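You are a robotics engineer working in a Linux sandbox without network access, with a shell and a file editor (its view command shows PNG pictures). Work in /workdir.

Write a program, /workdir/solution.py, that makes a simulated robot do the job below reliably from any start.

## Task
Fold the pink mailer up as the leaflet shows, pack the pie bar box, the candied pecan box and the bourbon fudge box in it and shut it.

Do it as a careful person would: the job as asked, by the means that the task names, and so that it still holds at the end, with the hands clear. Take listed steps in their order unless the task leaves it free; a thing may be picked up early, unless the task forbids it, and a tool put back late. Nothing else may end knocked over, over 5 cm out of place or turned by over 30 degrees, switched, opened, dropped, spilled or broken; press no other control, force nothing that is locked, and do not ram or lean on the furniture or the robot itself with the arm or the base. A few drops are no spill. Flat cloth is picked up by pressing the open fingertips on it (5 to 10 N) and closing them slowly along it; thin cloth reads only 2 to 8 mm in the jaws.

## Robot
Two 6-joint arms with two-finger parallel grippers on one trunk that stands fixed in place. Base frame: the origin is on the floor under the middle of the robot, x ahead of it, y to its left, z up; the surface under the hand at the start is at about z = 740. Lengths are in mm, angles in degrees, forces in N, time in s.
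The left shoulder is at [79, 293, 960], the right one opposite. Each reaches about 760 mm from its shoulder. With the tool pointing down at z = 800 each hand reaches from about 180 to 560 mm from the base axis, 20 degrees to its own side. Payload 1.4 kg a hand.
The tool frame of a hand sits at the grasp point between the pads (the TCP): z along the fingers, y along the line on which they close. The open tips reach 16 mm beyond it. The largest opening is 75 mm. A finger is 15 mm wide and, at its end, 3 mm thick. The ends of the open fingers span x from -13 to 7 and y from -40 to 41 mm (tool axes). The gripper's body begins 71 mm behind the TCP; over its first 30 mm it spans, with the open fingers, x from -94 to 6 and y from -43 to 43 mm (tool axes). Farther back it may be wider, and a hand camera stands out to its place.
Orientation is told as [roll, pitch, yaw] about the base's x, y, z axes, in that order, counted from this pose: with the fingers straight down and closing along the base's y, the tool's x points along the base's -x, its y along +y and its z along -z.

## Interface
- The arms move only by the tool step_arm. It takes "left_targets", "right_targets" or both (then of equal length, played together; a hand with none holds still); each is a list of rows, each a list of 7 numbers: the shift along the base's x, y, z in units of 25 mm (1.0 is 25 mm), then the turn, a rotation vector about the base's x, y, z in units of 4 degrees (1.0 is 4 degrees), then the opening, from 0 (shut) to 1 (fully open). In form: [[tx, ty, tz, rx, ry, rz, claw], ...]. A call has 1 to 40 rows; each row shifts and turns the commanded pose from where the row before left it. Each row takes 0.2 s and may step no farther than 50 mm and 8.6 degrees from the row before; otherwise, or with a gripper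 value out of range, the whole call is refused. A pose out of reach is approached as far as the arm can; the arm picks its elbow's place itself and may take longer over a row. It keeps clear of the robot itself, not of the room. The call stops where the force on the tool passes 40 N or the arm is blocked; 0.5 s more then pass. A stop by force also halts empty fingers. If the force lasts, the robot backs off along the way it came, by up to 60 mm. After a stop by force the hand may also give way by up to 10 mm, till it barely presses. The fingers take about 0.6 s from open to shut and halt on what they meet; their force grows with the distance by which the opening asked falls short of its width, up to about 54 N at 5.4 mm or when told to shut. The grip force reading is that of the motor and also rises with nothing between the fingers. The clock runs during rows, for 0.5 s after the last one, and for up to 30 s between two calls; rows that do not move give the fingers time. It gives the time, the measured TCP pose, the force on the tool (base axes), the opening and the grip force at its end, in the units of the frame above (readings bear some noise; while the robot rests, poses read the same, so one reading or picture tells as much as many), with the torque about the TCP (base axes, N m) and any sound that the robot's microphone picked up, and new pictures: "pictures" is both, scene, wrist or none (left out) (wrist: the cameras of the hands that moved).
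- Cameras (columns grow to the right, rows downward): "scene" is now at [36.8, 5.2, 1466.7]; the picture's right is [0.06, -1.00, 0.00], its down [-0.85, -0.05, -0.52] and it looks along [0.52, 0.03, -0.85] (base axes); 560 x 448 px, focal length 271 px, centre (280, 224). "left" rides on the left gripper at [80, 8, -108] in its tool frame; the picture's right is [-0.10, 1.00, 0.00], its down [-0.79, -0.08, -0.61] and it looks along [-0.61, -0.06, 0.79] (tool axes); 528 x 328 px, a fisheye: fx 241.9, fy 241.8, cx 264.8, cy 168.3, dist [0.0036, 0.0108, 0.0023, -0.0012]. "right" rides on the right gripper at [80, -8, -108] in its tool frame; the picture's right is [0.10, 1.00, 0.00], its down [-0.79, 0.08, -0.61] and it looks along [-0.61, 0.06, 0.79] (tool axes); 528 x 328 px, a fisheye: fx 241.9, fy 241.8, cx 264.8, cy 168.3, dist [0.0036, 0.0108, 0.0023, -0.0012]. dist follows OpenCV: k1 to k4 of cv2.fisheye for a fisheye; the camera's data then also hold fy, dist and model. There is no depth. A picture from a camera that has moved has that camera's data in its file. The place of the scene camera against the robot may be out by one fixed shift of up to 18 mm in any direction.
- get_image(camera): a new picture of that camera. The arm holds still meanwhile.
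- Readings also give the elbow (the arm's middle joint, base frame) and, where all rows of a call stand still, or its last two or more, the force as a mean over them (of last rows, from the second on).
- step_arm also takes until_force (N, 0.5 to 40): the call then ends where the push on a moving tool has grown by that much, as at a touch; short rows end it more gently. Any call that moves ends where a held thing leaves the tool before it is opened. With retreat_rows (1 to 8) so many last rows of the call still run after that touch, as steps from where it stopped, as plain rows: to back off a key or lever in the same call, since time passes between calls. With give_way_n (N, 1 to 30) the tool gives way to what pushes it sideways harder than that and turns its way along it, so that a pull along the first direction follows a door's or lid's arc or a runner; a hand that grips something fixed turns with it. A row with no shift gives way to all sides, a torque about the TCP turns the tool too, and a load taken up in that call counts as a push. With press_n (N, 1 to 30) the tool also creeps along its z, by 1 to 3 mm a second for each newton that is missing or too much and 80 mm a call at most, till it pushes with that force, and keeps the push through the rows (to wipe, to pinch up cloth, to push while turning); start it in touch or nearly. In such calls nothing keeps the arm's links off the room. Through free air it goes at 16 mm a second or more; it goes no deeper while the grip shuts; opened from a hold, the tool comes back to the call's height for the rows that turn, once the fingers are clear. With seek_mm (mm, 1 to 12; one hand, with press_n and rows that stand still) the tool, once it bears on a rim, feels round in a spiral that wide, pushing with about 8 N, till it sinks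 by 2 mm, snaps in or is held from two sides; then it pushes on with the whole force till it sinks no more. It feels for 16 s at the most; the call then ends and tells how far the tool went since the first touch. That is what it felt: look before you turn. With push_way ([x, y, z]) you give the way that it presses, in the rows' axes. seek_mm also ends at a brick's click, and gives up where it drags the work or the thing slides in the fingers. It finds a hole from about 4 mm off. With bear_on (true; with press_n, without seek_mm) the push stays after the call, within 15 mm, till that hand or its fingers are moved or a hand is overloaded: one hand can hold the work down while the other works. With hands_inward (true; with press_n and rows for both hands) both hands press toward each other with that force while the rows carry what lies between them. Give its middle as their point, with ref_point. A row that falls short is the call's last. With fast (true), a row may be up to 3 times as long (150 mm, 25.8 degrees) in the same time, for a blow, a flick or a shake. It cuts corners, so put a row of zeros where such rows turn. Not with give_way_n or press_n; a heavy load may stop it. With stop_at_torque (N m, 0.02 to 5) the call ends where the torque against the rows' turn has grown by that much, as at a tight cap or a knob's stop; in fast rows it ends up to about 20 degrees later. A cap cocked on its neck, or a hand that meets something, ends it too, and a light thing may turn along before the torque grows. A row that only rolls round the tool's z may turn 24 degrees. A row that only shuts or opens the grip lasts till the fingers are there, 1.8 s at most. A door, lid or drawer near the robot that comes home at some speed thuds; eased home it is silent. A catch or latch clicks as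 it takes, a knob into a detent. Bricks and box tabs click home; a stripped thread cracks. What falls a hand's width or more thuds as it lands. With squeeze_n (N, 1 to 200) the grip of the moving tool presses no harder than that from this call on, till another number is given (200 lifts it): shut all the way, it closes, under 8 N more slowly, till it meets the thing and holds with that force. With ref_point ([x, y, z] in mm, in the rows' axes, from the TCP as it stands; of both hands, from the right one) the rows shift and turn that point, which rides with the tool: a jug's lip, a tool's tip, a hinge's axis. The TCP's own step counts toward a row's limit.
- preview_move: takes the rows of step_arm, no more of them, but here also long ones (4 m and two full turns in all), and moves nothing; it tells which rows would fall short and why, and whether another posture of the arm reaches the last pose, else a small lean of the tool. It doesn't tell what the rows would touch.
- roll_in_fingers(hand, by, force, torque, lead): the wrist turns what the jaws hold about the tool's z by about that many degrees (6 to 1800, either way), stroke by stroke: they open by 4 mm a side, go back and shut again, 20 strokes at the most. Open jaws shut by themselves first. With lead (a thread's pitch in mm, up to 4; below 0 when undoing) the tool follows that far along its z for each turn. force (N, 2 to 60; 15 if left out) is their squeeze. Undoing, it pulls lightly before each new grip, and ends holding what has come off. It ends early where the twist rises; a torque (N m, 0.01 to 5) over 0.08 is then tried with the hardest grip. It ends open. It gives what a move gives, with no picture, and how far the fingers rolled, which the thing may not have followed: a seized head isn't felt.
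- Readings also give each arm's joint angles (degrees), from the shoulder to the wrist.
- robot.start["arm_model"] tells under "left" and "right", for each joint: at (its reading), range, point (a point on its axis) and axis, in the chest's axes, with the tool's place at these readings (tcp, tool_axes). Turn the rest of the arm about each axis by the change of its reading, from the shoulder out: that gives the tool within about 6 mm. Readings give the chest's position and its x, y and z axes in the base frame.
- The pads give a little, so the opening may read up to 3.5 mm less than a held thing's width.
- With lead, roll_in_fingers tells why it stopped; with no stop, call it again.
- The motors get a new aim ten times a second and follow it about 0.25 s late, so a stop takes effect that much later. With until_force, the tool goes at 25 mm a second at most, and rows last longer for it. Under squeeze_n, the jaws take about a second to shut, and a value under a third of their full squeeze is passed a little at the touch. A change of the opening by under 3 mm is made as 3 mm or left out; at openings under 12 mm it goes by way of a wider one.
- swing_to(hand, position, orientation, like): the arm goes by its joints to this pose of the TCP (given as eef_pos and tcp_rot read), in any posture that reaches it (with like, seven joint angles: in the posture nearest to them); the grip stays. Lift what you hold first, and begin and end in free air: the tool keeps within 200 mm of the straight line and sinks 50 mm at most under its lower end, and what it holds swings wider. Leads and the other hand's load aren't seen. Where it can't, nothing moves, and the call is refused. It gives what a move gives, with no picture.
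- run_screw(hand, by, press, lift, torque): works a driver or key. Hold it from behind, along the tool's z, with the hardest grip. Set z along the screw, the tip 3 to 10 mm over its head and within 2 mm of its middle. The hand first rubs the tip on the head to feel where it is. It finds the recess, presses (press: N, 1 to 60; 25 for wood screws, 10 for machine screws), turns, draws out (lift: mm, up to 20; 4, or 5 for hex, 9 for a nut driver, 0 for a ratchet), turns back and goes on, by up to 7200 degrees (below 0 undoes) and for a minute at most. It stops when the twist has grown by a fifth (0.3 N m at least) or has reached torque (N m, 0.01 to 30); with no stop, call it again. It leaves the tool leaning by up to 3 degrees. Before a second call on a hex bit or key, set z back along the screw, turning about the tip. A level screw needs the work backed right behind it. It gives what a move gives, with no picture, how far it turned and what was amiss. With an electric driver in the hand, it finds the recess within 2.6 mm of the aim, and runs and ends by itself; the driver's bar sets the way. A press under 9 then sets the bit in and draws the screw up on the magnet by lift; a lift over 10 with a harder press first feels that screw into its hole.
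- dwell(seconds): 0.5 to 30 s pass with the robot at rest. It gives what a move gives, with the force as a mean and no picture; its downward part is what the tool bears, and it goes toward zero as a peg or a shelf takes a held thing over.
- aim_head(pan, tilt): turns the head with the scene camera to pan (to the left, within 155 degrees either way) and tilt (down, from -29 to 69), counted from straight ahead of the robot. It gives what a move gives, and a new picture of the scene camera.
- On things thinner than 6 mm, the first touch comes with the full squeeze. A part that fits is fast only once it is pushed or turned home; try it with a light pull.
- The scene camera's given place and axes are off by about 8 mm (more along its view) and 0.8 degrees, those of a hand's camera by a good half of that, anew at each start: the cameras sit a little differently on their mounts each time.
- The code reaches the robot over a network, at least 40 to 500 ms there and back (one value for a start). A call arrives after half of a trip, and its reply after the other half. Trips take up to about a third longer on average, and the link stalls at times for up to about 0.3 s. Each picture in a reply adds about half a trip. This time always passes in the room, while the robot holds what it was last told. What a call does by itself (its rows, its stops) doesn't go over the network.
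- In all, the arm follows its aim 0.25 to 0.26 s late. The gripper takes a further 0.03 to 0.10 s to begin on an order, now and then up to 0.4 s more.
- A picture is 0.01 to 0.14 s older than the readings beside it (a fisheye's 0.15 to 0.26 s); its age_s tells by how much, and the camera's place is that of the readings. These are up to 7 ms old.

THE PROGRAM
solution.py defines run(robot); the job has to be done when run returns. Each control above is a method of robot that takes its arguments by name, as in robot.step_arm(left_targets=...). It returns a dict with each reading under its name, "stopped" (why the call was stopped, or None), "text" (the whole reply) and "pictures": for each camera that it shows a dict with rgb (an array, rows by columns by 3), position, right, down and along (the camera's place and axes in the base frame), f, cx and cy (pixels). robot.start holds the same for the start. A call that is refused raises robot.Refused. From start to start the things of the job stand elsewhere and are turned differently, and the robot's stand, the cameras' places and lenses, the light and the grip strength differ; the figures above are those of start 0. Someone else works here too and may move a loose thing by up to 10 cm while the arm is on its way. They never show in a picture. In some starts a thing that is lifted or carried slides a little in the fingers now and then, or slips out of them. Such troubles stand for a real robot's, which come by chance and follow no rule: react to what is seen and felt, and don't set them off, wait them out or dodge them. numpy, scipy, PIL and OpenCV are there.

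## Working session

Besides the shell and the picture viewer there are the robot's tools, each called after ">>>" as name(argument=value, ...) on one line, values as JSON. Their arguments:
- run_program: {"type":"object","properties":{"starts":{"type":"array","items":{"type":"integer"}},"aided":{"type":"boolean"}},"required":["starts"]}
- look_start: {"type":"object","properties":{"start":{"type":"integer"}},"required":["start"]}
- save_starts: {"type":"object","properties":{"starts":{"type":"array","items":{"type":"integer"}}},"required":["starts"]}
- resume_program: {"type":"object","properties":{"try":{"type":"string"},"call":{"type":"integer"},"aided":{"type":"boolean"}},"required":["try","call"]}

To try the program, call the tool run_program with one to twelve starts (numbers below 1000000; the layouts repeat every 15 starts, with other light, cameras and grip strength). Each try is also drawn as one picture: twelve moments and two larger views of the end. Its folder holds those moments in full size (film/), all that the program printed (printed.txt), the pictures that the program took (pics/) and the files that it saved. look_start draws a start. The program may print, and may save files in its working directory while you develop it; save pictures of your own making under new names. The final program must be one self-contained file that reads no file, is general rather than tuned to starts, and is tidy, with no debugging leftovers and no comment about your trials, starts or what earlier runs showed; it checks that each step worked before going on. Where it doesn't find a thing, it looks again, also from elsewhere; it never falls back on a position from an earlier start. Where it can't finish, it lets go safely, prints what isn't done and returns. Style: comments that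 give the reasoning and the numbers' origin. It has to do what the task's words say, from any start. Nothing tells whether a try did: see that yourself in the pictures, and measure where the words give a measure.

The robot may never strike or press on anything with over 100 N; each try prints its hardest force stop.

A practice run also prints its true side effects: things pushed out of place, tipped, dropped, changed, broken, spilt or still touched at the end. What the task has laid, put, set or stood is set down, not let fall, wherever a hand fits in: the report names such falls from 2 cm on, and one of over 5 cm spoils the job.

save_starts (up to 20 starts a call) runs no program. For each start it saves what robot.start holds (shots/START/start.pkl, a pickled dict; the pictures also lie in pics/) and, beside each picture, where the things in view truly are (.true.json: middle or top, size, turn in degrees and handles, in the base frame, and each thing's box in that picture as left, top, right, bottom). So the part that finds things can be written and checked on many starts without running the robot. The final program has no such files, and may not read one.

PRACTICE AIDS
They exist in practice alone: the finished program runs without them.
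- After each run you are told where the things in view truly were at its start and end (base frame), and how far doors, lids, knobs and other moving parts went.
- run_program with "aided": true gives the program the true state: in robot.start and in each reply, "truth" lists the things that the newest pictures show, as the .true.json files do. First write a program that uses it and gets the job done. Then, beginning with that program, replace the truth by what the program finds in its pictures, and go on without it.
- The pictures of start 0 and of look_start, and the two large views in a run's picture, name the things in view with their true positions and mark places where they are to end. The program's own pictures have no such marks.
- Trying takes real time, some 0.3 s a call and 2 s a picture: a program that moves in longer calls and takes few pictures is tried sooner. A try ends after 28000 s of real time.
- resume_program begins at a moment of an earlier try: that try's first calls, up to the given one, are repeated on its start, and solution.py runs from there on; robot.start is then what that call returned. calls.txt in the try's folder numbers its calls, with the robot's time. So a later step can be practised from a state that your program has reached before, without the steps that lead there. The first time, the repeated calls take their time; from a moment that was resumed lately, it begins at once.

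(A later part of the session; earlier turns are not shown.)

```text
truly, at the start (base frame, mm): pink mailer middle [386.0, 111.0, 741.0], turned -154.0 degrees; pie bar box middle [444.0, 466.0, 750.0], turned -123.0 degrees; pink mailer inside top [388.0, 107.0, 743.0], turned -154.0 degrees; candied pecan box middle [369.0, 318.0, 750.0], turned 156.0 degrees; bourbon fudge box middle [318.0, -193.0, 750.0], turned 99.0 degrees; pink mailer right back ear middle [311.0, -30.0, 741.0], turned to 0.0 degrees (shut 90.0, open 0.0); pink mailer right outer wall middle [264.0, 52.0, 741.0], turned to -0.0 degrees (shut 90.0, open 0.0); pink mailer right wall top middle [233.0, 37.0, 741.0], turned to -0.0 degrees (shut 90.0, open 0.0); pink mailer right inner wall middle [202.0, 23.0, 741.0], turned to -0.0 degrees (shut 90.0, open 0.0); pink mailer right front ear middle [229.0, 140.0, 741.0], turned to -0.0 degrees (shut 90.0, open 0.0); pink mailer right lid wing middle [364.0, -111.0, 741.0], turned to 0.0 degrees (shut 90.0, open 0.0); pink mailer back wall middle [427.0, 24.0, 741.0], turned to -0.0 degrees (shut 90.0, open 0.0); pink mailer front wall middle [345.0, 197.0, 741.0], turned to 0.0 degrees (shut 90.0, open 0.0); pink mailer lid middle [468.0, -60.0, 741.0], turned to -0.0 degrees (shut 90.0, open 0.0); pink mailer left front ear middle [461.0, 251.0, 741.0], turned to -0.0 degrees (shut 90.0, open 0.0); pink mailer tuck flap middle [507.0, -142.0, 741.0], turned to -0.0 degrees (shut 90.0, open 0.0)
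truly, at the end (base frame, mm): pink mailer front wall middle [399.0, 99.0, 773.0], turned to 89.2 degrees (shut 90.0, open 0.0); pink mailer tuck flap middle [399.0, 96.0, 772.0], turned to 88.9 degrees (shut 90.0, open 0.0); pink mailer lid middle [403.0, 35.0, 802.0], turned to 90.7 degrees (shut 90.0, open 0.0); pink mailer left wall top middle [503.0, 41.0, 805.0], turned to 82.4 degrees (shut 90.0, open 0.0); pink mailer right wall top middle [303.0, 29.0, 805.0], turned to 84.5 degrees (shut 90.0, open 0.0); pink mailer back wall middle [407.0, -28.0, 773.0], turned to 91.2 degrees (shut 90.0, open 0.0); pink mailer left inner wall middle [499.0, 41.0, 774.0], turned to 96.9 degrees (shut 90.0, open 0.0); pink mailer right inner wall middle [306.0, 29.0, 774.0], turned to 94.8 degrees (shut 90.0, open 0.0); pink mailer left outer wall middle [506.0, 41.0, 773.0], turned to 89.6 degrees (shut 90.0, open 0.0); pink mailer right outer wall middle [299.0, 28.0, 773.0], turned to 89.6 degrees (shut 90.0, open 0.0)
truly, parts that move: pink mailer right back ear turns from 90 (shut) to 0 (open) degrees: 0 at the start, -51.2 to 157.1 on the way, 89.8 at the end; pink mailer right outer wall turns from 90 (shut) to 0 (open) degrees: -0 at the start, -0.1 to 90.4 on the way, 89.6 at the end; pink mailer right wall top turns from 90 (shut) to 0 (open) degrees: -0 at the start, -0 to 99.5 on the way, 84.5 at the end; pink mailer right inner wall turns from 90 (shut) to 0 (open) degrees: -0 at the start, -0 to 110 on the way, 94.8 at the end; pink mailer right front ear turns from 90 (shut) to 0 (open) degrees: -0 at the start, -68.9 to 164 on the way, 89.6 at the end; pink mailer right lid wing turns from 90 (shut) to 0 (open) degrees: 0 at the start, -1.3 to 172 on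 the way, 94.6 at the end; pink mailer back wall turns from 90 (shut) to 0 (open) degrees: -0 at the start, -1 to 154.4 on the way, 91.2 at the end; pink mailer front wall turns from 90 (shut) to 0 (open) degrees: 0 at the start, 0 to 159.5 on the way, 89.2 at the end

start 227: the program ran to its end; ended at 1093 s after 365 calls; force stops 1, the hardest at 40 N; side effects: none; picture: runs/096_start227/film.png
truly, at the start (base frame, mm): pink mailer middle [334.0, -128.0, 741.0], turned -79.0 degrees; pie bar box middle [298.0, 241.0, 750.0], turned -110.0 degrees; pink mailer inside top [338.0, -127.0, 743.0], turned -79.0 degrees; candied pecan box middle [446.0, 277.0, 750.0], turned 151.0 degrees; bourbon fudge box middle [596.0, -369.0, 750.0], turned 130.0 degrees; pink mailer right outer wall middle [359.0, -260.0, 741.0], turned to 0.0 degrees (shut 90.0, open 0.0); pink mailer right front ear middle [265.0, -271.0, 741.0], turned to -0.0 degrees (shut 90.0, open 0.0); pink mailer right wall top middle [365.0, -295.0, 741.0], turned to 0.0 degrees (shut 90.0, open 0.0); pink mailer front wall middle [241.0, -145.0, 741.0], turned to 0.0 degrees (shut 90.0, open 0.0); pink mailer right inner wall middle [372.0, -328.0, 741.0], turned to 0.0 degrees (shut 90.0, open 0.0); pink mailer right back ear middle [450.0, -237.0, 741.0], turned to 0.0 degrees (shut 90.0, open 0.0); pink mailer back wall middle [428.0, -110.0, 741.0], turned to -0.0 degrees (shut 90.0, open 0.0); pink mailer left inner wall middle [297.0, 73.0, 741.0], turned to 0.0 degrees (shut 90.0, open 0.0); pink mailer left wall top middle [303.0, 39.0, 741.0], turned to 0.0 degrees (shut 90.0, open 0.0); pink mailer left outer wall middle [310.0, 5.0, 741.0], turned to 0.0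 degrees (shut 90.0, open 0.0); pink mailer left front ear middle [218.0, -18.0, 741.0], turned to -0.0 degrees (shut 90.0, open 0.0)
truly, at the end (base frame, mm): pink mailer front wall middle [387.0, 104.0, 773.0], turned to 89.3 degrees (shut 90.0, open 0.0); pink mailer lid middle [393.0, 39.0, 802.0], turned to 91.0 degrees (shut 90.0, open 0.0); pink mailer left wall top middle [492.0, 48.0, 805.0], turned to 82.3 degrees (shut 90.0, open 0.0); pink mailer right wall top middle [293.0, 31.0, 805.0], turned to 81.7 degrees (shut 90.0, open 0.0); pink mailer back wall middle [398.0, -24.0, 773.0], turned to 91.1 degrees (shut 90.0, open 0.0); pink mailer left inner wall middle [489.0, 48.0, 774.0], turned to 97.0 degrees (shut 90.0, open 0.0); pink mailer left outer wall middle [496.0, 48.0, 773.0], turned to 89.6 degrees (shut 90.0, open 0.0); pink mailer right inner wall middle [297.0, 31.0, 774.0], turned to 97.6 degrees (shut 90.0, open 0.0); pink mailer right outer wall middle [289.0, 31.0, 773.0], turned to 89.6 degrees (shut 90.0, open 0.0)
truly, parts that move: pink mailer right outer wall turns from 90 (shut) to 0 (open) degrees: 0 at the start, -0.1 to 90.4 on the way, 89.6 at the end; pink mailer right front ear turns from 90 (shut) to 0 (open) degrees: -0 at the start, -69.3 to 165.8 on the way, 89.6 at the end; pink mailer right wall top turns from 90 (shut) to 0 (open) degrees: 0 at the start, 0 to 99.8 on the way, 81.7 at the end; pink mailer front wall turns from 90 (shut) to 0 (open) degrees: 0 at the start, 0 to 159.8 on the way, 89.3 at the end; pink mailer right inner wall turns from 90 (shut) to 0 (open) degrees: 0 at the start, 0 to 112.5 on the way, 97.6 at the end; pink mailer right back ear turns from 90 (shut) to 0 (open) degrees: 0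 at the start, -57.3 to 157.7 on the way, 89.6 at the end; pink mailer back wall turns from 90 (shut) to 0 (open) degrees: -0 at the start, -0.8 to 156.2 on the way, 91.1 at the end; pink mailer left inner wall turns from 90 (shut) to 0 (open) degrees: 0 at the start, -0.4 to 110 on the way, 97 at the end

start 228: the program ran to its end; ended at 967 s after 339 calls; force stops 0; side effects: none; picture: runs/096_start228/film.png
truly, at the start (base frame, mm): pink mailer middle [358.0, 141.0, 741.0], turned -97.0 degrees; pie bar box middle [598.0, 341.0, 750.0], turned -14.0 degrees; pink mailer inside top [362.0, 141.0, 743.0], turned -97.0 degrees; candied pecan box middle [505.0, 542.0, 750.0], turned -119.0 degrees; bourbon fudge box middle [289.0, -182.0, 750.0], turned 113.0 degrees; pink mailer right front ear middle [249.0, 25.0, 741.0], turned to -0.0 degrees (shut 90.0, open 0.0); pink mailer left front ear middle [279.0, 280.0, 741.0], turned to -0.0 degrees (shut 90.0, open 0.0); pink mailer right outer wall middle [342.0, 7.0, 741.0], turned to 0.0 degrees (shut 90.0, open 0.0); pink mailer right wall top middle [338.0, -27.0, 741.0], turned to 0.0 degrees (shut 90.0, open 0.0); pink mailer right inner wall middle [334.0, -61.0, 741.0], turned to 0.0 degrees (shut 90.0, open 0.0); pink mailer left outer wall middle [374.0, 275.0, 741.0], turned to 0.0 degrees (shut 90.0, open 0.0); pink mailer left wall top middle [378.0, 310.0, 741.0], turned to 0.0 degrees (shut 90.0, open 0.0); pink mailer left inner wall middle [382.0, 344.0, 741.0], turned to 0.0 degrees (shut 90.0, open 0.0); pink mailer front wall middle [263.0, 152.0, 741.0], turned to 0.0 degrees (shut 90.0, open 0.0); pink mailer right back ear middle [437.0, 3.0, 741.0], turned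 to 0.0 degrees (shut 90.0, open 0.0); pink mailer left back ear middle [467.0, 258.0, 741.0], turned to 0.0 degrees (shut 90.0, open 0.0)
truly, at the end (base frame, mm): pink mailer front wall middle [395.0, 96.0, 773.0], turned to 89.1 degrees (shut 90.0, open 0.0); pink mailer lid middle [399.0, 31.0, 802.0], turned to 90.7 degrees (shut 90.0, open 0.0); pink mailer right wall top middle [299.0, 26.0, 805.0], turned to 83.5 degrees (shut 90.0, open 0.0); pink mailer left wall top middle [499.0, 37.0, 805.0], turned to 82.8 degrees (shut 90.0, open 0.0); pink mailer back wall middle [403.0, -32.0, 773.0], turned to 91.2 degrees (shut 90.0, open 0.0); pink mailer right lid wing middle [309.0, 26.0, 779.0], turned to 94.9 degrees (shut 90.0, open 0.0); pink mailer right inner wall middle [303.0, 26.0, 774.0], turned to 95.8 degrees (shut 90.0, open 0.0); pink mailer left inner wall middle [495.0, 37.0, 774.0], turned to 96.4 degrees (shut 90.0, open 0.0); pink mailer right outer wall middle [296.0, 25.0, 773.0], turned to 89.6 degrees (shut 90.0, open 0.0); pink mailer left outer wall middle [502.0, 37.0, 773.0], turned to 89.6 degrees (shut 90.0, open 0.0); leaflet middle [805.0, 240.0, 873.0], turned -100.0 degrees
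truly, parts that move: pink mailer right front ear turns from 90 (shut) to 0 (open) degrees: -0 at the start, -67.6 to 166.6 on the way, 89.6 at the end; pink mailer left front ear turns from 90 (shut) to 0 (open) degrees: -0 at the start, -67.6 to 165.3 on the way, 89.6 at the end; pink mailer right outer wall turns from 90 (shut) to 0 (open) degrees: 0 at the start, -0.1 to 90.4 on the way, 89.6 at the end; pink mailer right wall top turns from 90 (shut) to 0 (open) degrees: 0 at the start, 0 to 99.2 on the way, 83.5 at the end; pink mailer right inner wall turns from 90 (shut) to 0 (open) degrees: 0 at the start, 0 to 110.4 on the way, 95.8 at the end; pink mailer left outer wall turns from 90 (shut) to 0 (open) degrees: 0 at the start, 0 to 90.4 on the way, 89.6 at the end; pink mailer left wall top turns from 90 (shut) to 0 (open) degrees: 0 at the start, -0.2 to 99.8 on the way, 82.8 at the end; pink mailer left inner wall turns from 90 (shut) to 0 (open) degrees: 0 at the start, 0 to 111.3 on the way, 96.4 at the end

start 229: the program ran to its end; ended at 1034 s after 363 calls; force stops 0; side effects: none; picture: runs/096_start229/film.png
truly, at the start (base frame, mm): pink mailer middle [428.0, -13.0, 741.0], turned -130.0 degrees; pie bar box middle [386.0, 239.0, 750.0], turned -38.0 degrees; pink mailer inside top [431.0, -16.0, 743.0], turned -130.0 degrees; candied pecan box middle [382.0, 495.0, 750.0], turned 92.0 degrees; bourbon fudge box middle [528.0, -297.0, 750.0], turned 78.0 degrees; pink mailer right outer wall middle [342.0, -117.0, 741.0], turned to 0.0 degrees (shut 90.0, open 0.0); pink mailer right wall top middle [320.0, -144.0, 741.0], turned to 0.0 degrees (shut 90.0, open 0.0); pink mailer right front ear middle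 [273.0, -52.0, 741.0], turned to -0.0 degrees (shut 90.0, open 0.0); pink mailer right inner wall middle [298.0, -171.0, 741.0], turned to 0.0 degrees (shut 90.0, open 0.0); pink mailer right back ear middle [419.0, -172.0, 741.0], turned to 0.0 degrees (shut 90.0, open 0.0); pink mailer left front ear middle [437.0, 146.0, 741.0], turned to -0.0 degrees (shut 90.0, open 0.0); pink mailer front wall middle [355.0, 48.0, 741.0], turned to 0.0 degrees (shut 90.0, open 0.0); pink mailer back wall middle [502.0, -74.0, 741.0], turned to -0.0 degrees (shut 90.0, open 0.0); pink mailer right lid wing middle [502.0, -224.0, 741.0], turned to 0.0 degrees (shut 90.0, open 0.0); pink mailer left outer wall middle [514.0, 91.0, 741.0], turned to 0.0 degrees (shut 90.0, open 0.0); pink mailer left wall top middle [536.0, 118.0, 741.0], turned to 0.0 degrees (shut 90.0, open 0.0)
truly, at the end (base frame, mm): pink mailer front wall middle [397.0, 100.0, 773.0], turned to 89.3 degrees (shut 90.0, open 0.0); pink mailer lid middle [403.0, 35.0, 802.0], turned to 91.0 degrees (shut 90.0, open 0.0); pink mailer left wall top middle [502.0, 44.0, 805.0], turned to 82.5 degrees (shut 90.0, open 0.0); pink mailer right wall top middle [303.0, 27.0, 805.0], turned to 78.8 degrees (shut 90.0, open 0.0); pink mailer back wall middle [408.0, -27.0, 773.0], turned to 91.1 degrees (shut 90.0, open 0.0); pink mailer left inner wall middle [499.0, 44.0, 774.0], turned to 96.7 degrees (shut 90.0, open 0.0); pink mailer right inner wall middle [307.0, 28.0, 775.0], turned to 100.5 degrees (shut 90.0, open 0.0); pink mailer left outer wall middle [506.0, 44.0, 773.0], turned to 89.6 degrees (shut 90.0, open 0.0); pink mailer right outer wall middle [299.0, 27.0, 773.0], turned to 89.7 degrees (shut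 90.0, open 0.0)
truly, parts that move: pink mailer right outer wall turns from 90 (shut) to 0 (open) degrees: 0 at the start, -0.2 to 90.4 on the way, 89.7 at the end; pink mailer right wall top turns from 90 (shut) to 0 (open) degrees: 0 at the start, -0.1 to 89.6 on the way, 78.8 at the end; pink mailer right front ear turns from 90 (shut) to 0 (open) degrees: -0 at the start, -69.4 to 166.5 on the way, 89.6 at the end; pink mailer right inner wall turns from 90 (shut) to 0 (open) degrees: 0 at the start, 0 to 111 on the way, 100.5 at the end; pink mailer right back ear turns from 90 (shut) to 0 (open) degrees: 0 at the start, -55.2 to 158.1 on the way, 89.6 at the end; pink mailer left front ear turns from 90 (shut) to 0 (open) degrees: -0 at the start, -69.4 to 165.5 on the way, 89.6 at the end; pink mailer front wall turns from 90 (shut) to 0 (open) degrees: 0 at the start, 0 to 160 on the way, 89.3 at the end; pink mailer back wall turns from 90 (shut) to 0 (open) degrees: -0 at the start, -0.7 to 155.6 on the way, 91.1 at the end

start 230: the program ran to its end; ended at 520 s after 139 calls; force stops 0; side effects: none; picture: runs/096_start230/film.png
truly, at the start (base frame, mm): pink mailer middle [470.0, 65.0, 741.0], turned -56.0 degrees; pie bar box middle [444.0, 399.0, 750.0], turned -75.0 degrees; pink mailer inside top [474.0, 67.0, 743.0], turned -56.0 degrees; candied pecan box middle [618.0, 373.0, 750.0], turned 65.0 degrees; bourbon fudge box middle [423.0, -327.0, 750.0], turned -136.0 degrees; pink mailer front wall middle [391.0, 11.0, 741.0], turned to 0.0 degrees (shut 90.0, open 0.0); pink mailer left front ear middle [320.0, 118.0, 741.0], turned to -0.0 degrees (shut 90.0, open 0.0); pink mailer right front ear middle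 [464.0, -95.0, 741.0], turned to -0.0 degrees (shut 90.0, open 0.0); pink mailer left outer wall middle [395.0, 176.0, 741.0], turned to 0.0 degrees (shut 90.0, open 0.0); pink mailer left wall top middle [375.0, 205.0, 741.0], turned to 0.0 degrees (shut 90.0, open 0.0); pink mailer right outer wall middle [546.0, -47.0, 741.0], turned to 0.0 degrees (shut 90.0, open 0.0); pink mailer left inner wall middle [356.0, 234.0, 741.0], turned to 0.0 degrees (shut 90.0, open 0.0); pink mailer right wall top middle [566.0, -76.0, 741.0], turned to 0.0 degrees (shut 90.0, open 0.0); pink mailer right inner wall middle [585.0, -105.0, 741.0], turned to 0.0 degrees (shut 90.0, open 0.0); pink mailer back wall middle [550.0, 118.0, 741.0], turned to -0.0 degrees (shut 90.0, open 0.0); pink mailer left back ear middle [476.0, 224.0, 741.0], turned to 0.0 degrees (shut 90.0, open 0.0)
truly, at the end (base frame, mm): pink mailer middle [413.0, -12.0, 742.0], turned -96.0 degrees; pie bar box middle [444.0, 399.0, 750.0], turned -75.0 degrees; pink mailer inside top [417.0, -12.0, 743.0], turned -96.0 degrees; candied pecan box middle [618.0, 373.0, 750.0], turned 65.0 degrees; bourbon fudge box middle [373.0, -417.0, 750.0], turned -91.0 degrees; pink mailer right inner wall middle [392.0, -215.0, 741.0], turned to 0.1 degrees (shut 90.0, open 0.0); pink mailer left inner wall middle [435.0, 191.0, 742.0], turned to 0.1 degrees (shut 90.0, open 0.0); pink mailer right wall top middle [395.0, -181.0, 742.0], turned to -0.1 degrees (shut 90.0, open 0.0); pink mailer left wall top middle [431.0, 157.0, 742.0], turned to -0.1 degrees (shut 90.0, open 0.0); pink mailer right outer wall middle [399.0, -146.0, 742.0], turned to 0.0 degrees (shut 90.0, open 0.0); pink mailer left outer wall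 middle [428.0, 123.0, 742.0], turned to 0.0 degrees (shut 90.0, open 0.0); pink mailer left front ear middle [333.0, 126.0, 742.0], turned to 0.1 degrees (shut 90.0, open 0.0); pink mailer right front ear middle [306.0, -130.0, 742.0], turned to 0.1 degrees (shut 90.0, open 0.0); pink mailer right back ear middle [493.0, -150.0, 742.0], turned to 0.1 degrees (shut 90.0, open 0.0); pink mailer left back ear middle [521.0, 106.0, 742.0], turned to 0.2 degrees (shut 90.0, open 0.0); pink mailer right lid wing middle [591.0, -147.0, 742.0], turned to 0.2 degrees (shut 90.0, open 0.0)
truly, parts that move: pink mailer front wall turns from 90 (shut) to 0 (open) degrees: 0 at the start, 0 to 0.1 on the way, 0.1 at the end; pink mailer left front ear turns from 90 (shut) to 0 (open) degrees: -0 at the start, -0 to 0.1 on the way, 0.1 at the end; pink mailer right front ear turns from 90 (shut) to 0 (open) degrees: -0 at the start, -0 to 0.1 on the way, 0.1 at the end; pink mailer left outer wall turns from 90 (shut) to 0 (open) degrees: 0 at the start, 0 to 0 on the way, 0 at the end; pink mailer left wall top turns from 90 (shut) to 0 (open) degrees: 0 at the start, -0.1 to 0.1 on the way, -0.1 at the end; pink mailer right outer wall turns from 90 (shut) to 0 (open) degrees: 0 at the start, 0 to 0 on the way, 0 at the end; pink mailer left inner wall turns from 90 (shut) to 0 (open) degrees: 0 at the start, 0 to 0.1 on the way, 0.1 at the end; pink mailer right wall top turns from 90 (shut) to 0 (open) degrees: 0 at the start, -0.1 to 0.3 on the way, -0.1 at the end
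Not done: folding the mailer, packing the pie bar box, packing the candied pecan box, packing the bourbon fudge box, shutting the lid (move for prise_lid did not work).

start 231: the program ran to its end; ended at 1177 s after 377 calls; force stops 0; side effects: none; picture: runs/096_start231/film.png
truly, at the start (base frame, mm): pink mailer middle [335.0, -20.0, 741.0], turned 25.0 degrees; pie bar box middle [303.0, 427.0, 750.0], turned 164.0 degrees; pink mailer inside top [334.0, -16.0, 743.0], turned 25.0 degrees; candied pecan box middle [474.0, 373.0, 750.0], turned -135.0 degrees; bourbon fudge box middle [305.0, -387.0, 750.0], turned -121.0 degrees; pink mailer right lid wing middle [360.0, 202.0, 741.0], turned to 0.0 degrees (shut 90.0, open 0.0); pink mailer left outer wall middle [213.0, -77.0, 741.0], turned to -0.0 degrees (shut 90.0, open 0.0); pink mailer left wall top middle [181.0, -91.0, 741.0], turned to -0.0 degrees (shut 90.0, open 0.0); pink mailer lid middle [256.0, 152.0, 741.0], turned to -0.0 degrees (shut 90.0, open 0.0); pink mailer tuck flap middle [218.0, 234.0, 741.0], turned to -0.0 degrees (shut 90.0, open 0.0); pink mailer left back ear middle [179.0, 12.0, 741.0], turned to 0.0 degrees (shut 90.0, open 0.0); pink mailer left front ear middle [258.0, -159.0, 741.0], turned to -0.0 degrees (shut 90.0, open 0.0); pink mailer back wall middle [295.0, 67.0, 741.0], turned to -0.0 degrees (shut 90.0, open 0.0); pink mailer front wall middle [375.0, -106.0, 741.0], turned to 0.0 degrees (shut 90.0, open 0.0); pink mailer left inner wall middle [150.0, -106.0, 741.0], turned to -0.0 degrees (shut 90.0, open 0.0); pink mailer right back ear middle [413.0, 120.0, 741.0], turned to 0.0 degrees (shut 90.0, open 0.0)
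truly, at the end (base frame, mm): pink mailer front wall middle [396.0, 107.0, 773.0], turned to 89.2 degrees (shut 90.0, open 0.0); pink mailer tuck flap middle [397.0, 104.0, 772.0], turned to 88.9 degrees (shut 90.0, open 0.0); pink mailer lid middle [402.0, 43.0, 802.0], turned to 90.7 degrees (shut 90.0, open 0.0); pink mailer left wall top middle [502.0, 52.0, 805.0], turned to 86.0 degrees (shut 90.0, open 0.0); pink mailer right wall top middle [302.0, 33.0, 805.0], turned to 80.1 degrees (shut 90.0, open 0.0); pink mailer right lid wing middle [313.0, 35.0, 779.0], turned to 95.4 degrees (shut 90.0, open 0.0); pink mailer left inner wall middle [498.0, 52.0, 774.0], turned to 93.4 degrees (shut 90.0, open 0.0); pink mailer back wall middle [408.0, -20.0, 773.0], turned to 91.2 degrees (shut 90.0, open 0.0); pink mailer right inner wall middle [306.0, 34.0, 775.0], turned to 99.2 degrees (shut 90.0, open 0.0); pink mailer left outer wall middle [505.0, 52.0, 773.0], turned to 89.6 degrees (shut 90.0, open 0.0); pink mailer right outer wall middle [299.0, 33.0, 773.0], turned to 89.6 degrees (shut 90.0, open 0.0); leaflet middle [771.0, 125.0, 873.0], turned -77.0 degrees
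truly, parts that move: pink mailer right lid wing turns from 90 (shut) to 0 (open) degrees: 0 at the start, -2.8 to 172 on the way, 95.4 at the end; pink mailer left outer wall turns from 90 (shut) to 0 (open) degrees: -0 at the start, -0 to 90.4 on the way, 89.6 at the end; pink mailer left wall top turns from 90 (shut) to 0 (open) degrees: -0 at the start, -0 to 99.5 on the way, 86 at the end; pink mailer lid turns from 90 (shut) to 0 (open) degrees: -0 at the start, -50.4 to 90.7 on the way, 90.7 at the end; pink mailer tuck flap turns from 90 (shut) to 0 (open) degrees: -0 at the start, -0.2 to 124.8 on the way, 88.9 at the end; pink mailer left back ear turns from 90 (shut) to 0 (open) degrees: 0 at the start, -55.3 to 158.1 on the way, 89.6 at the end; pink mailer left front ear turns from 90 (shut) to 0 (open) degrees: -0 at the start, -68.1 to 166.4 on the way, 89.6 at the end; pink mailer back wall turns from 90 (shut) to 0 (open) degrees: -0 at the start, -0.9 to 155.4 on the way, 91.2 at the end

start 232: the program ran to its end; ended at 1028 s after 344 calls; force stops 0; side effects: none; picture: runs/096_start232/film.png
truly, at the start (base frame, mm): pink mailer middle [439.0, 204.0, 741.0], turned -107.0 degrees; pie bar box middle [289.0, 406.0, 750.0], turned -24.0 degrees; pink mailer inside top [442.0, 203.0, 743.0], turned -107.0 degrees; candied pecan box middle [604.0, 510.0, 750.0], turned -102.0 degrees; bourbon fudge box middle [612.0, -178.0, 750.0], turned 111.0 degrees; pink mailer left front ear middle [387.0, 355.0, 741.0], turned to -0.0 degrees (shut 90.0, open 0.0); pink mailer right inner wall middle [377.0, 9.0, 741.0], turned to 0.0 degrees (shut 90.0, open 0.0); pink mailer right front ear middle [310.0, 110.0, 741.0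], turned to -0.0 degrees (shut 90.0, open 0.0); pink mailer right wall top middle [388.0, 42.0, 741.0], turned to 0.0 degrees (shut 90.0, open 0.0); pink mailer right outer wall middle [398.0, 75.0, 741.0], turned to 0.0 degrees (shut 90.0, open 0.0); pink mailer front wall middle [348.0, 233.0, 741.0], turned to 0.0 degrees (shut 90.0, open 0.0); pink mailer left outer wall middle [479.0, 333.0, 741.0], turned to 0.0 degrees (shut 90.0, open 0.0); pink mailer left wall top middle [490.0, 366.0, 741.0], turned to 0.0 degrees (shut 90.0, open 0.0); pink mailer left inner wall middle [500.0, 399.0, 741.0], turned to 0.0 degrees (shut 90.0, open 0.0); pink mailer right back ear middle [490.0, 53.0, 741.0], turned to 0.0 degrees (shut 90.0, open 0.0); pink mailer left back ear middle [567.0, 299.0, 741.0], turned to 0.0 degrees (shut 90.0, open 0.0)
truly, at the end (base frame, mm): pink mailer front wall middle [396.0, 104.0, 773.0], turned to 89.2 degrees (shut 90.0, open 0.0); pink mailer tuck flap middle [397.0, 101.0, 772.0], turned to 88.7 degrees (shut 90.0, open 0.0); pink mailer lid middle [402.0, 40.0, 802.0], turned to 90.9 degrees (shut 90.0, open 0.0); pink mailer left wall top middle [502.0, 48.0, 805.0], turned to 82.5 degrees (shut 90.0, open 0.0); pink mailer right wall top middle [302.0, 32.0, 805.0], turned to 83.3 degrees (shut 90.0, open 0.0); pink mailer back wall middle [407.0, -23.0, 773.0], turned to 91.2 degrees (shut 90.0, open 0.0); pink mailer left inner wall middle [498.0, 48.0, 774.0], turned to 96.8 degrees (shut 90.0, open 0.0); pink mailer right inner wall middle [306.0, 32.0, 774.0], turned to 96.0 degrees (shut 90.0, open 0.0); pink mailer left outer wall middle [505.0, 49.0, 773.0], turned to 89.6 degrees (shut 90.0, open 0.0); pink mailer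 right outer wall middle [299.0, 31.0, 773.0], turned to 89.6 degrees (shut 90.0, open 0.0)
truly, parts that move: pink mailer left front ear turns from 90 (shut) to 0 (open) degrees: -0 at the start, -65.5 to 165.9 on the way, 89.6 at the end; pink mailer right inner wall turns from 90 (shut) to 0 (open) degrees: 0 at the start, -0.1 to 109.1 on the way, 96 at the end; pink mailer right front ear turns from 90 (shut) to 0 (open) degrees: -0 at the start, -65.5 to 166.3 on the way, 89.6 at the end; pink mailer right wall top turns from 90 (shut) to 0 (open) degrees: 0 at the start, 0 to 99.2 on the way, 83.3 at the end; pink mailer right outer wall turns from 90 (shut) to 0 (open) degrees: 0 at the start, -0.1 to 90.4 on the way, 89.6 at the end; pink mailer front wall turns from 90 (shut) to 0 (open) degrees: 0 at the start, 0 to 158.4 on the way, 89.2 at the end; pink mailer left outer wall turns from 90 (shut) to 0 (open) degrees: 0 at the start, 0 to 90.4 on the way, 89.6 at the end; pink mailer left wall top turns from 90 (shut) to 0 (open) degrees: 0 at the start, 0 to 99.4 on the way, 82.5 at the end

start 233: the program ran to its end; ended at 1038 s after 353 calls; force stops 0; side effects: none; picture: runs/096_start233/film.png
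truly, at the start (base frame, mm): pink mailer middle [437.0, -52.0, 741.0], turned -42.0 degrees; pie bar box middle [237.0, 274.0, 750.0], turned 157.0 degrees; pink mailer inside top [440.0, -49.0, 743.0], turned -42.0 degrees; candied pecan box middle [506.0, 309.0, 750.0], turned 3.0 degrees; bourbon fudge box middle [277.0, -392.0, 750.0], turned -134.0 degrees; pink mailer front wall middle [374.0, -123.0, 741.0], turned to 0.0 degrees (shut 90.0, open 0.0); pink mailer left front ear middle [278.0, -37.0, 741.0], turned to -0.0 degrees (shut 90.0, open 0.0); pink mailer left outer wall middle [336.0, 38.0, 741.0], turned to 0.0 degrees (shut 90.0, open 0.0); pink mailer left wall top middle [310.0, 61.0, 741.0], turned to 0.0 degrees (shut 90.0, open 0.0); pink mailer left inner wall middle [285.0, 84.0, 741.0], turned to 0.0 degrees (shut 90.0, open 0.0); pink mailer right front ear middle [470.0, -208.0, 741.0], turned to -0.0 degrees (shut 90.0, open 0.0); pink mailer left back ear middle [404.0, 104.0, 741.0], turned to 0.0 degrees (shut 90.0, open 0.0); pink mailer back wall middle [501.0, 19.0, 741.0], turned to -0.0 degrees (shut 90.0, open 0.0); pink mailer right outer wall middle [538.0, -142.0, 741.0], turned to 0.0 degrees (shut 90.0, open 0.0); pink mailer left lid wing middle [478.0, 167.0, 741.0], turned to 0.0 degrees (shut 90.0, open 0.0); pink mailer right wall top middle [564.0, -165.0, 741.0], turned to 0.0 degrees (shut 90.0, open 0.0)
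truly, at the end (base frame, mm): pink mailer front wall middle [389.0, 101.0, 773.0], turned to 89.2 degrees (shut 90.0, open 0.0); pink mailer tuck flap middle [389.0, 98.0, 772.0], turned to 88.7 degrees (shut 90.0, open 0.0); pink mailer lid middle [393.0, 37.0, 802.0], turned to 90.9 degrees (shut 90.0, open 0.0); pink mailer left wall top middle [493.0, 44.0, 805.0], turned to 83.1 degrees (shut 90.0, open 0.0); pink mailer right wall top middle [293.0, 30.0, 805.0], turned to 82.7 degrees (shut 90.0, open 0.0); pink mailer right lid wing middle [304.0, 31.0, 779.0], turned to 94.9 degrees (shut 90.0, open 0.0); pink mailer back wall middle [398.0, -26.0, 773.0], turned to 91.2 degrees (shut 90.0, open 0.0); pink mailer left inner wall middle [490.0, 44.0, 774.0], turned to 96.2 degrees (shut 90.0, open 0.0); pink mailer right inner wall middle [297.0, 30.0, 774.0], turned to 96.6 degrees (shut 90.0, open 0.0); pink mailer left outer wall middle [497.0, 44.0, 773.0], turned to 89.6 degrees (shut 90.0, open 0.0); pink mailer right outer wall middle [290.0, 30.0, 773.0], turned to 89.6 degrees (shut 90.0, open 0.0)
truly, parts that move: pink mailer front wall turns from 90 (shut) to 0 (open) degrees: 0 at the start, 0 to 159.6 on the way, 89.2 at the end; pink mailer left front ear turns from 90 (shut) to 0 (open) degrees: -0 at the start, -68.6 to 166.1 on the way, 89.6 at the end; pink mailer left outer wall turns from 90 (shut) to 0 (open) degrees: 0 at the start, 0 to 90.4 on the way, 89.6 at the end; pink mailer left wall top turns from 90 (shut) to 0 (open) degrees: 0 at the start, -0.1 to 99.6 on the way, 83.1 at the end; pink mailer left inner wall turns from 90 (shut) to 0 (open) degrees: 0 at the start, 0 to 111.9 on the way, 96.2 at the end; pink mailer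 right front ear turns from 90 (shut) to 0 (open) degrees: -0 at the start, -68.6 to 166.9 on the way, 89.6 at the end; pink mailer left back ear turns from 90 (shut) to 0 (open) degrees: 0 at the start, -58.4 to 154.7 on the way, 89.6 at the end; pink mailer back wall turns from 90 (shut) to 0 (open) degrees: -0 at the start, -0.8 to 156.5 on the way, 91.2 at the end

start 234: the program ran to its end; ended at 1053 s after 363 calls; force stops 0; side effects: none; picture: runs/096_start234/film.png
truly, at the start (base frame, mm): pink mailer middle [412.0, -146.0, 741.0], turned -37.0 degrees; pie bar box middle [375.0, 321.0, 750.0], turned 17.0 degrees; pink mailer inside top [414.0, -143.0, 743.0], turned -37.0 degrees; candied pecan box middle [476.0, 441.0, 750.0], turned -13.0 degrees; bourbon fudge box middle [409.0, -345.0, 750.0], turned 44.0 degrees; pink mailer left outer wall middle [304.0, -65.0, 741.0], turned to 0.0 degrees (shut 90.0, open 0.0); pink mailer left front ear middle [252.0, -144.0, 741.0], turned to -0.0 degrees (shut 90.0, open 0.0); pink mailer left wall top middle [276.0, -44.0, 741.0], turned to 0.0 degrees (shut 90.0, open 0.0); pink mailer left inner wall middle [249.0, -24.0, 741.0], turned to 0.0 degrees (shut 90.0, open 0.0); pink mailer front wall middle [354.0, -222.0, 741.0], turned to 0.0 degrees (shut 90.0, open 0.0); pink mailer left back ear middle [366.0, 6.0, 741.0], turned to 0.0 degrees (shut 90.0, open 0.0); pink mailer left lid wing middle [434.0, 75.0, 741.0], turned to 0.0 degrees (shut 90.0, open 0.0); pink mailer back wall middle [469.0, -70.0, 741.0], turned to -0.0 degrees (shut 90.0, open 0.0); pink mailer right front ear middle [458.0, -299.0, 741.0], turned to -0.0 degrees (shut 90.0, open 0.0);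 pink mailer right outer wall middle [520.0, -228.0, 741.0], turned to 0.0 degrees (shut 90.0, open 0.0); pink mailer lid middle [526.0, 5.0, 741.0], turned to 0.0 degrees (shut 90.0, open 0.0)
truly, at the end (base frame, mm): pink mailer front wall middle [389.0, 101.0, 773.0], turned to 89.2 degrees (shut 90.0, open 0.0); pink mailer lid middle [395.0, 37.0, 802.0], turned to 90.9 degrees (shut 90.0, open 0.0); pink mailer left wall top middle [495.0, 46.0, 805.0], turned to 82.7 degrees (shut 90.0, open 0.0); pink mailer right wall top middle [295.0, 28.0, 805.0], turned to 82.3 degrees (shut 90.0, open 0.0); pink mailer back wall middle [400.0, -26.0, 773.0], turned to 91.2 degrees (shut 90.0, open 0.0); pink mailer right lid wing middle [305.0, 29.0, 779.0], turned to 95.1 degrees (shut 90.0, open 0.0); pink mailer left inner wall middle [491.0, 45.0, 774.0], turned to 96.6 degrees (shut 90.0, open 0.0); pink mailer left outer wall middle [498.0, 46.0, 773.0], turned to 89.6 degrees (shut 90.0, open 0.0); pink mailer right inner wall middle [299.0, 28.0, 774.0], turned to 97.0 degrees (shut 90.0, open 0.0); pink mailer right outer wall middle [292.0, 28.0, 773.0], turned to 89.6 degrees (shut 90.0, open 0.0)
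truly, parts that move: pink mailer left outer wall turns from 90 (shut) to 0 (open) degrees: 0 at the start, 0 to 90.4 on the way, 89.6 at the end; pink mailer left front ear turns from 90 (shut) to 0 (open) degrees: -0 at the start, -68 to 165.3 on the way, 89.6 at the end; pink mailer left wall top turns from 90 (shut) to 0 (open) degrees: 0 at the start, 0 to 99.6 on the way, 82.7 at the end; pink mailer left inner wall turns from 90 (shut) to 0 (open) degrees: 0 at the start, 0 to 111.3 on the way, 96.6 at the end; pink mailer front wall turns from 90 (shut) to 0 (open) degrees: 0 at the start, 0 to 159.7 on the way, 89.2 at the end; pink mailer left back ear turns from 90 (shut) to 0 (open) degrees: 0 at the start, -60.4 to 155.4 on the way, 89.8 at the end; pink mailer left lid wing turns from 90 (shut) to 0 (open) degrees: 0 at the start, -5.6 to 172 on the way, 94.8 at the end; pink mailer back wall turns from 90 (shut) to 0 (open) degrees: -0 at the start, -0.8 to 157.1 on the way, 91.2 at the end
```

View /workdir/runs/096_start230/film.png

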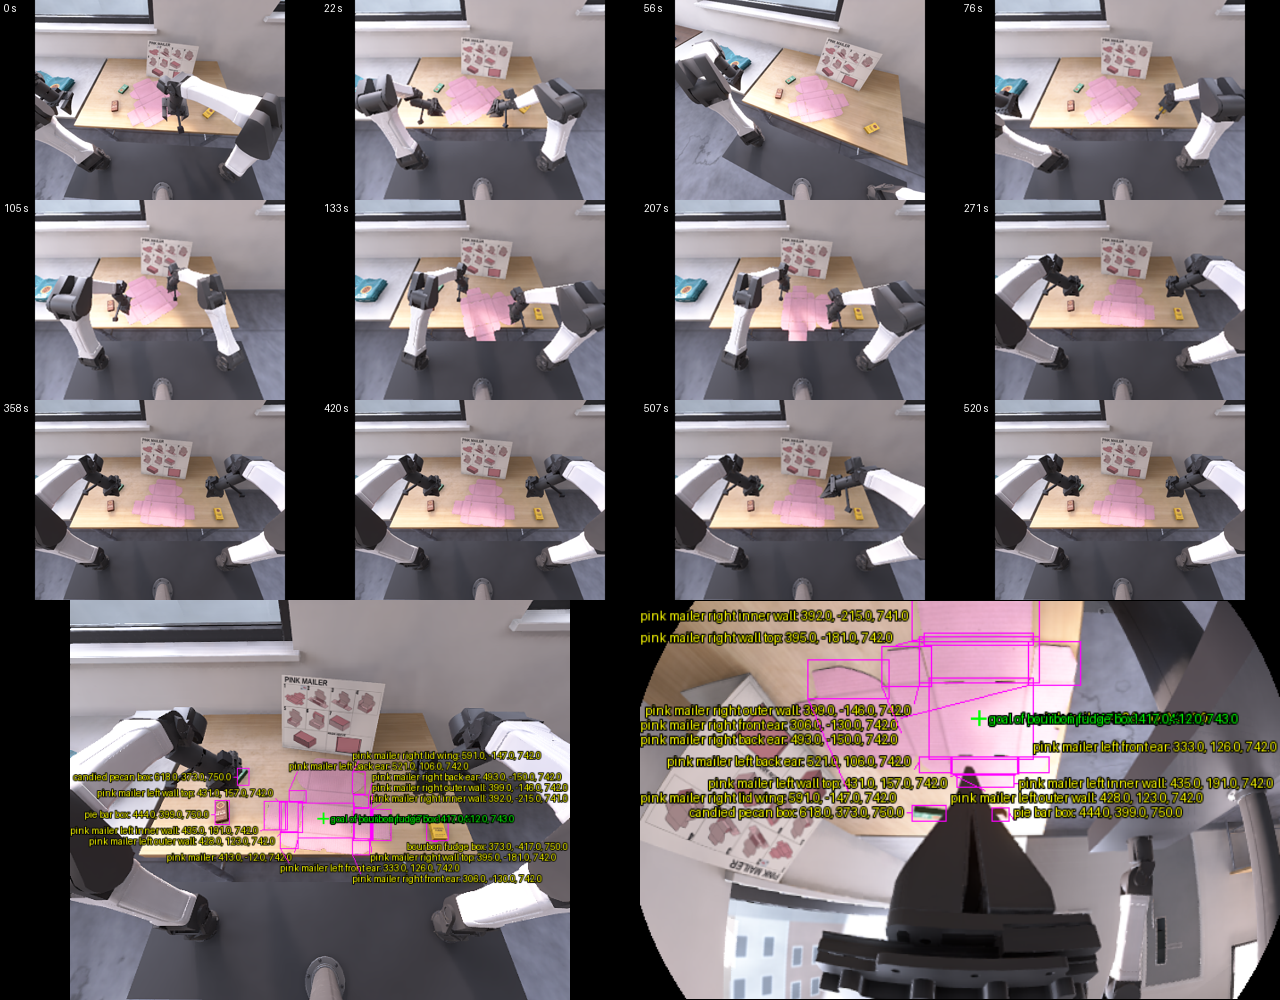

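```bash
cd /workdir; ls runs/096_start230; ls runs/096_start230/pics | tr '\n' ' ' | cut -c1-2500; sed -n '1,3p;30,70p' runs/096_start230/calls.txt | cut -c1-160
```

```text
calls.txt
film
film.png
pics
printed.txt
solution.py
000_left.json 000_left.png 000_right.json 000_right.png 000_scene.json 000_scene.png 002_scene.json 002_scene.png 003_left.json 003_left.png 003_right.json 003_right.png 005_left.json 005_left.png 005_right.json 005_right.png 006_left.json 006_left.png 006_right.json 006_right.png 008_left.json 008_left.png 008_right.json 008_right.png 009_left.json 009_left.png 009_right.json 009_right.png 011_left.json 011_left.png 011_right.json 011_right.png 012_left.json 012_left.png 012_right.json 012_right.png 013_left.json 013_left.png 013_right.json 013_right.png 015_left.json 015_left.png 015_right.json 015_right.png 016_left.json 016_left.png 016_right.json 016_right.png 018_left.json 018_left.png 018_right.json 018_right.png 019_left.json 019_left.png 019_right.json 019_right.png 021_scene.json 021_scene.png 024_scene.json 024_scene.png 025_scene.json 025_scene.png 026_scene.json 026_scene.png 027_right.json 027_right.png 038_scene.json 038_scene.png 039_scene.json 039_scene.png 040_scene.json 040_scene.png 041_left.json 041_left.png 041_right.json 041_right.png 041_scene.json 041_scene.png 050_left.json 050_left.png 050_right.json 050_right.png 050_scene.json 050_scene.png 058_left.json 058_left.png 058_right.json 058_right.png 058_scene.json 058_scene.png 064_left.json 064_left.png 064_right.json 064_right.png 064_scene.json 064_scene.png 070_left.json 070_left.png 070_right.json 070_right.png 070_scene.json 070_scene.png 076_left.json 076_left.png 076_right.json 076_right.png 076_scene.json 076_scene.png 082_left.json 082_left.png 082_right.json 082_right.png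 082_scene.json 082_scene.png 094_left.json 094_left.png 094_right.json 094_right.png 094_scene.json 094_scene.png 105_left.json 105_left.png 105_right.json 105_right.png 105_scene.json 105_scene.png 115_left.json 115_left.png 115_right.json 115_right.png 115_scene.json 115_scene.png 125_left.json 125_left.png 125_right.json 125_right.png 125_scene.json 125_scene.png 135_left.json 135_left.png 135_right.json 135_right.png 135_scene.json 135_scene.png 145_left.json 145_left.png 145_right.json 145_right.png 145_scene.json 145_scene.png 155_left.json 155_left.png 155_right.json 155_right.png 155_scene.json 155_scene.png 165_left.json 165_left.png 165_right.json 165_right.png 165_scene.json 165_scene.png 
1 3.3 s step_arm
2 4.5 s aim_head
3 11.2 s step_arm
30 91.7 s aim_head
31 99.0 s step_arm
32 101.2 s swing_to
33 102.2 s swing_to
34 105.3 s step_arm
35 107.3 s step_arm
36 112.9 s step_arm
37 114.9 s step_arm
38 118.0 s step_arm
39 120.3 s swing_to
40 123.5 s step_arm
41 125.3 s step_arm
42 131.5 s step_arm
43 133.3 s step_arm
44 136.7 s step_arm
45 141.0 s step_arm
46 142.8 s step_arm
47 145.8 s step_arm
48 147.9 s step_arm
49 151.0 s step_arm
50 173.4 s step_arm
51 175.1 s step_arm
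52 178.0 s step_arm
53 180.0 s step_arm
54 183.1 s step_arm
55 207.3 s step_arm
56 209.1 s step_arm
57 215.4 s step_arm
58 217.4 s step_arm
59 220.5 s step_arm
60 243.1 s step_arm
61 244.8 s step_arm
62 249.2 s step_arm
63 251.1 s step_arm
64 254.3 s step_arm
65 270.6 s swing_to
66 275.0 s step_arm
67 276.7 s step_arm
68 278.2 s step_arm
69 281.4 s step_arm
70 282.7 s step_arm
```

```bash
cd /workdir && python3 - <<'E'
import cv2, numpy as np
ims=[]
for n in (41,50,58,64,70,76,82,94):
    s=cv2.imread(f'runs/096_start230/pics/{n:03d}_scene.png')[80:330,120:440]; cv2.putText(s,str(n),(5,20),0,.6,(0,255,255),2)
    ims.append(cv2.resize(s,None,fx=1.25,fy=1.25))
cv2.imwrite('tmp/a.png',np.vstack([np.hstack(ims[:4]),np.hstack(ims[4:])]))
E
./mk "CHEAT=False; STOP=lambda b: b.box['tuck']>30"
```

```text
(no output)
```

>>> run_program(starts=[230], aided=true)

```text
start 230: the program ran to its end; ended at 571 s after 146 calls; force stops 0; side effects: none; picture: runs/097_start230/film.png
truly, at the start (base frame, mm): pink mailer middle [470.0, 65.0, 741.0], turned -56.0 degrees; pie bar box middle [444.0, 399.0, 750.0], turned -75.0 degrees; pink mailer inside top [474.0, 67.0, 743.0], turned -56.0 degrees; candied pecan box middle [618.0, 373.0, 750.0], turned 65.0 degrees; bourbon fudge box middle [423.0, -327.0, 750.0], turned -136.0 degrees; pink mailer front wall middle [391.0, 11.0, 741.0], turned to 0.0 degrees (shut 90.0, open 0.0); pink mailer left front ear middle [320.0, 118.0, 741.0], turned to -0.0 degrees (shut 90.0, open 0.0); pink mailer right front ear middle [464.0, -95.0, 741.0], turned to -0.0 degrees (shut 90.0, open 0.0); pink mailer left outer wall middle [395.0, 176.0, 741.0], turned to 0.0 degrees (shut 90.0, open 0.0);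 pink mailer left wall top middle [375.0, 205.0, 741.0], turned to 0.0 degrees (shut 90.0, open 0.0); pink mailer right outer wall middle [546.0, -47.0, 741.0], turned to 0.0 degrees (shut 90.0, open 0.0); pink mailer left inner wall middle [356.0, 234.0, 741.0], turned to 0.0 degrees (shut 90.0, open 0.0); pink mailer right wall top middle [566.0, -76.0, 741.0], turned to 0.0 degrees (shut 90.0, open 0.0); pink mailer right inner wall middle [585.0, -105.0, 741.0], turned to 0.0 degrees (shut 90.0, open 0.0); pink mailer back wall middle [550.0, 118.0, 741.0], turned to -0.0 degrees (shut 90.0, open 0.0); pink mailer left back ear middle [476.0, 224.0, 741.0], turned to 0.0 degrees (shut 90.0, open 0.0)
truly, at the end (base frame, mm): pink mailer middle [409.0, -7.0, 742.0], turned -99.0 degrees; pie bar box middle [444.0, 399.0, 750.0], turned -75.0 degrees; pink mailer inside top [413.0, -7.0, 743.0], turned -99.0 degrees; candied pecan box middle [618.0, 373.0, 750.0], turned 65.0 degrees; bourbon fudge box middle [372.0, -416.0, 750.0], turned -92.0 degrees; pink mailer right inner wall middle [376.0, -208.0, 742.0], turned to 0.0 degrees (shut 90.0, open 0.0); pink mailer left inner wall middle [442.0, 195.0, 741.0], turned to 0.2 degrees (shut 90.0, open 0.0); pink mailer right wall top middle [381.0, -174.0, 742.0], turned to 0.2 degrees (shut 90.0, open 0.0); pink mailer left wall top middle [437.0, 161.0, 742.0], turned to -0.2 degrees (shut 90.0, open 0.0); pink mailer right outer wall middle [387.0, -140.0, 742.0], turned to 0.0 degrees (shut 90.0, open 0.0); pink mailer left front ear middle [337.0, 135.0, 742.0], turned to 0.1 degrees (shut 90.0, open 0.0); pink mailer left outer wall middle [431.0, 126.0, 742.0], turned to -0.0 degrees (shut 90.0, open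 0.0); pink mailer right back ear middle [481.0, -149.0, 742.0], turned to 0.2 degrees (shut 90.0, open 0.0); pink mailer right front ear middle [295.0, -118.0, 742.0], turned to 0.2 degrees (shut 90.0, open 0.0); pink mailer left back ear middle [523.0, 105.0, 742.0], turned to 0.1 degrees (shut 90.0, open 0.0); pink mailer right lid wing middle [578.0, -152.0, 742.0], turned to -0.0 degrees (shut 90.0, open 0.0)
truly, parts that move: pink mailer front wall turns from 90 (shut) to 0 (open) degrees: 0 at the start, 0 to 0.2 on the way, 0.2 at the end; pink mailer left front ear turns from 90 (shut) to 0 (open) degrees: -0 at the start, -0.1 to 0.1 on the way, 0.1 at the end; pink mailer right front ear turns from 90 (shut) to 0 (open) degrees: -0 at the start, -0 to 0.2 on the way, 0.2 at the end; pink mailer left outer wall turns from 90 (shut) to 0 (open) degrees: 0 at the start, 0 to 0 on the way, -0 at the end; pink mailer left wall top turns from 90 (shut) to 0 (open) degrees: 0 at the start, -0.2 to 0.1 on the way, -0.2 at the end; pink mailer right outer wall turns from 90 (shut) to 0 (open) degrees: 0 at the start, 0 to 0 on the way, 0 at the end; pink mailer left inner wall turns from 90 (shut) to 0 (open) degrees: 0 at the start, 0 to 0.3 on the way, 0.2 at the end; pink mailer right wall top turns from 90 (shut) to 0 (open) degrees: 0 at the start, 0 to 0.3 on the way, 0.2 at the end
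  ! 25 lower:1007 stopped in row 7 (right hand): the force on the tool changed by as much as was asked; the commanded 
  FAILED 66 carry[] FAILED the front wall is not between the jaws
  FAILED 76 carry[] FAILED the front wall is not between the jaws
  FAILED 85 carry[] FAILED the front wall is not between the jaws
  FAILED 94 carry[] FAILED the front wall is not between the jaws
  FAILED 103 carry[] FAILED the front wall is not between the jaws
  FAILED 112 carry[] FAILED the front wall is not between the jaws
  FAILED 122 carry[] FAILED the front wall is not between the jaws
  FAILED 131 carry[] FAILED the front wall is not between the jaws
  FAILED 140 carry[] FAILED the front wall is not between the jaws
Not done: folding the mailer, packing the pie bar box, packing the candied pecan box, packing the bourbon fudge box, shutting the lid (move for prise_lid did not work).
```

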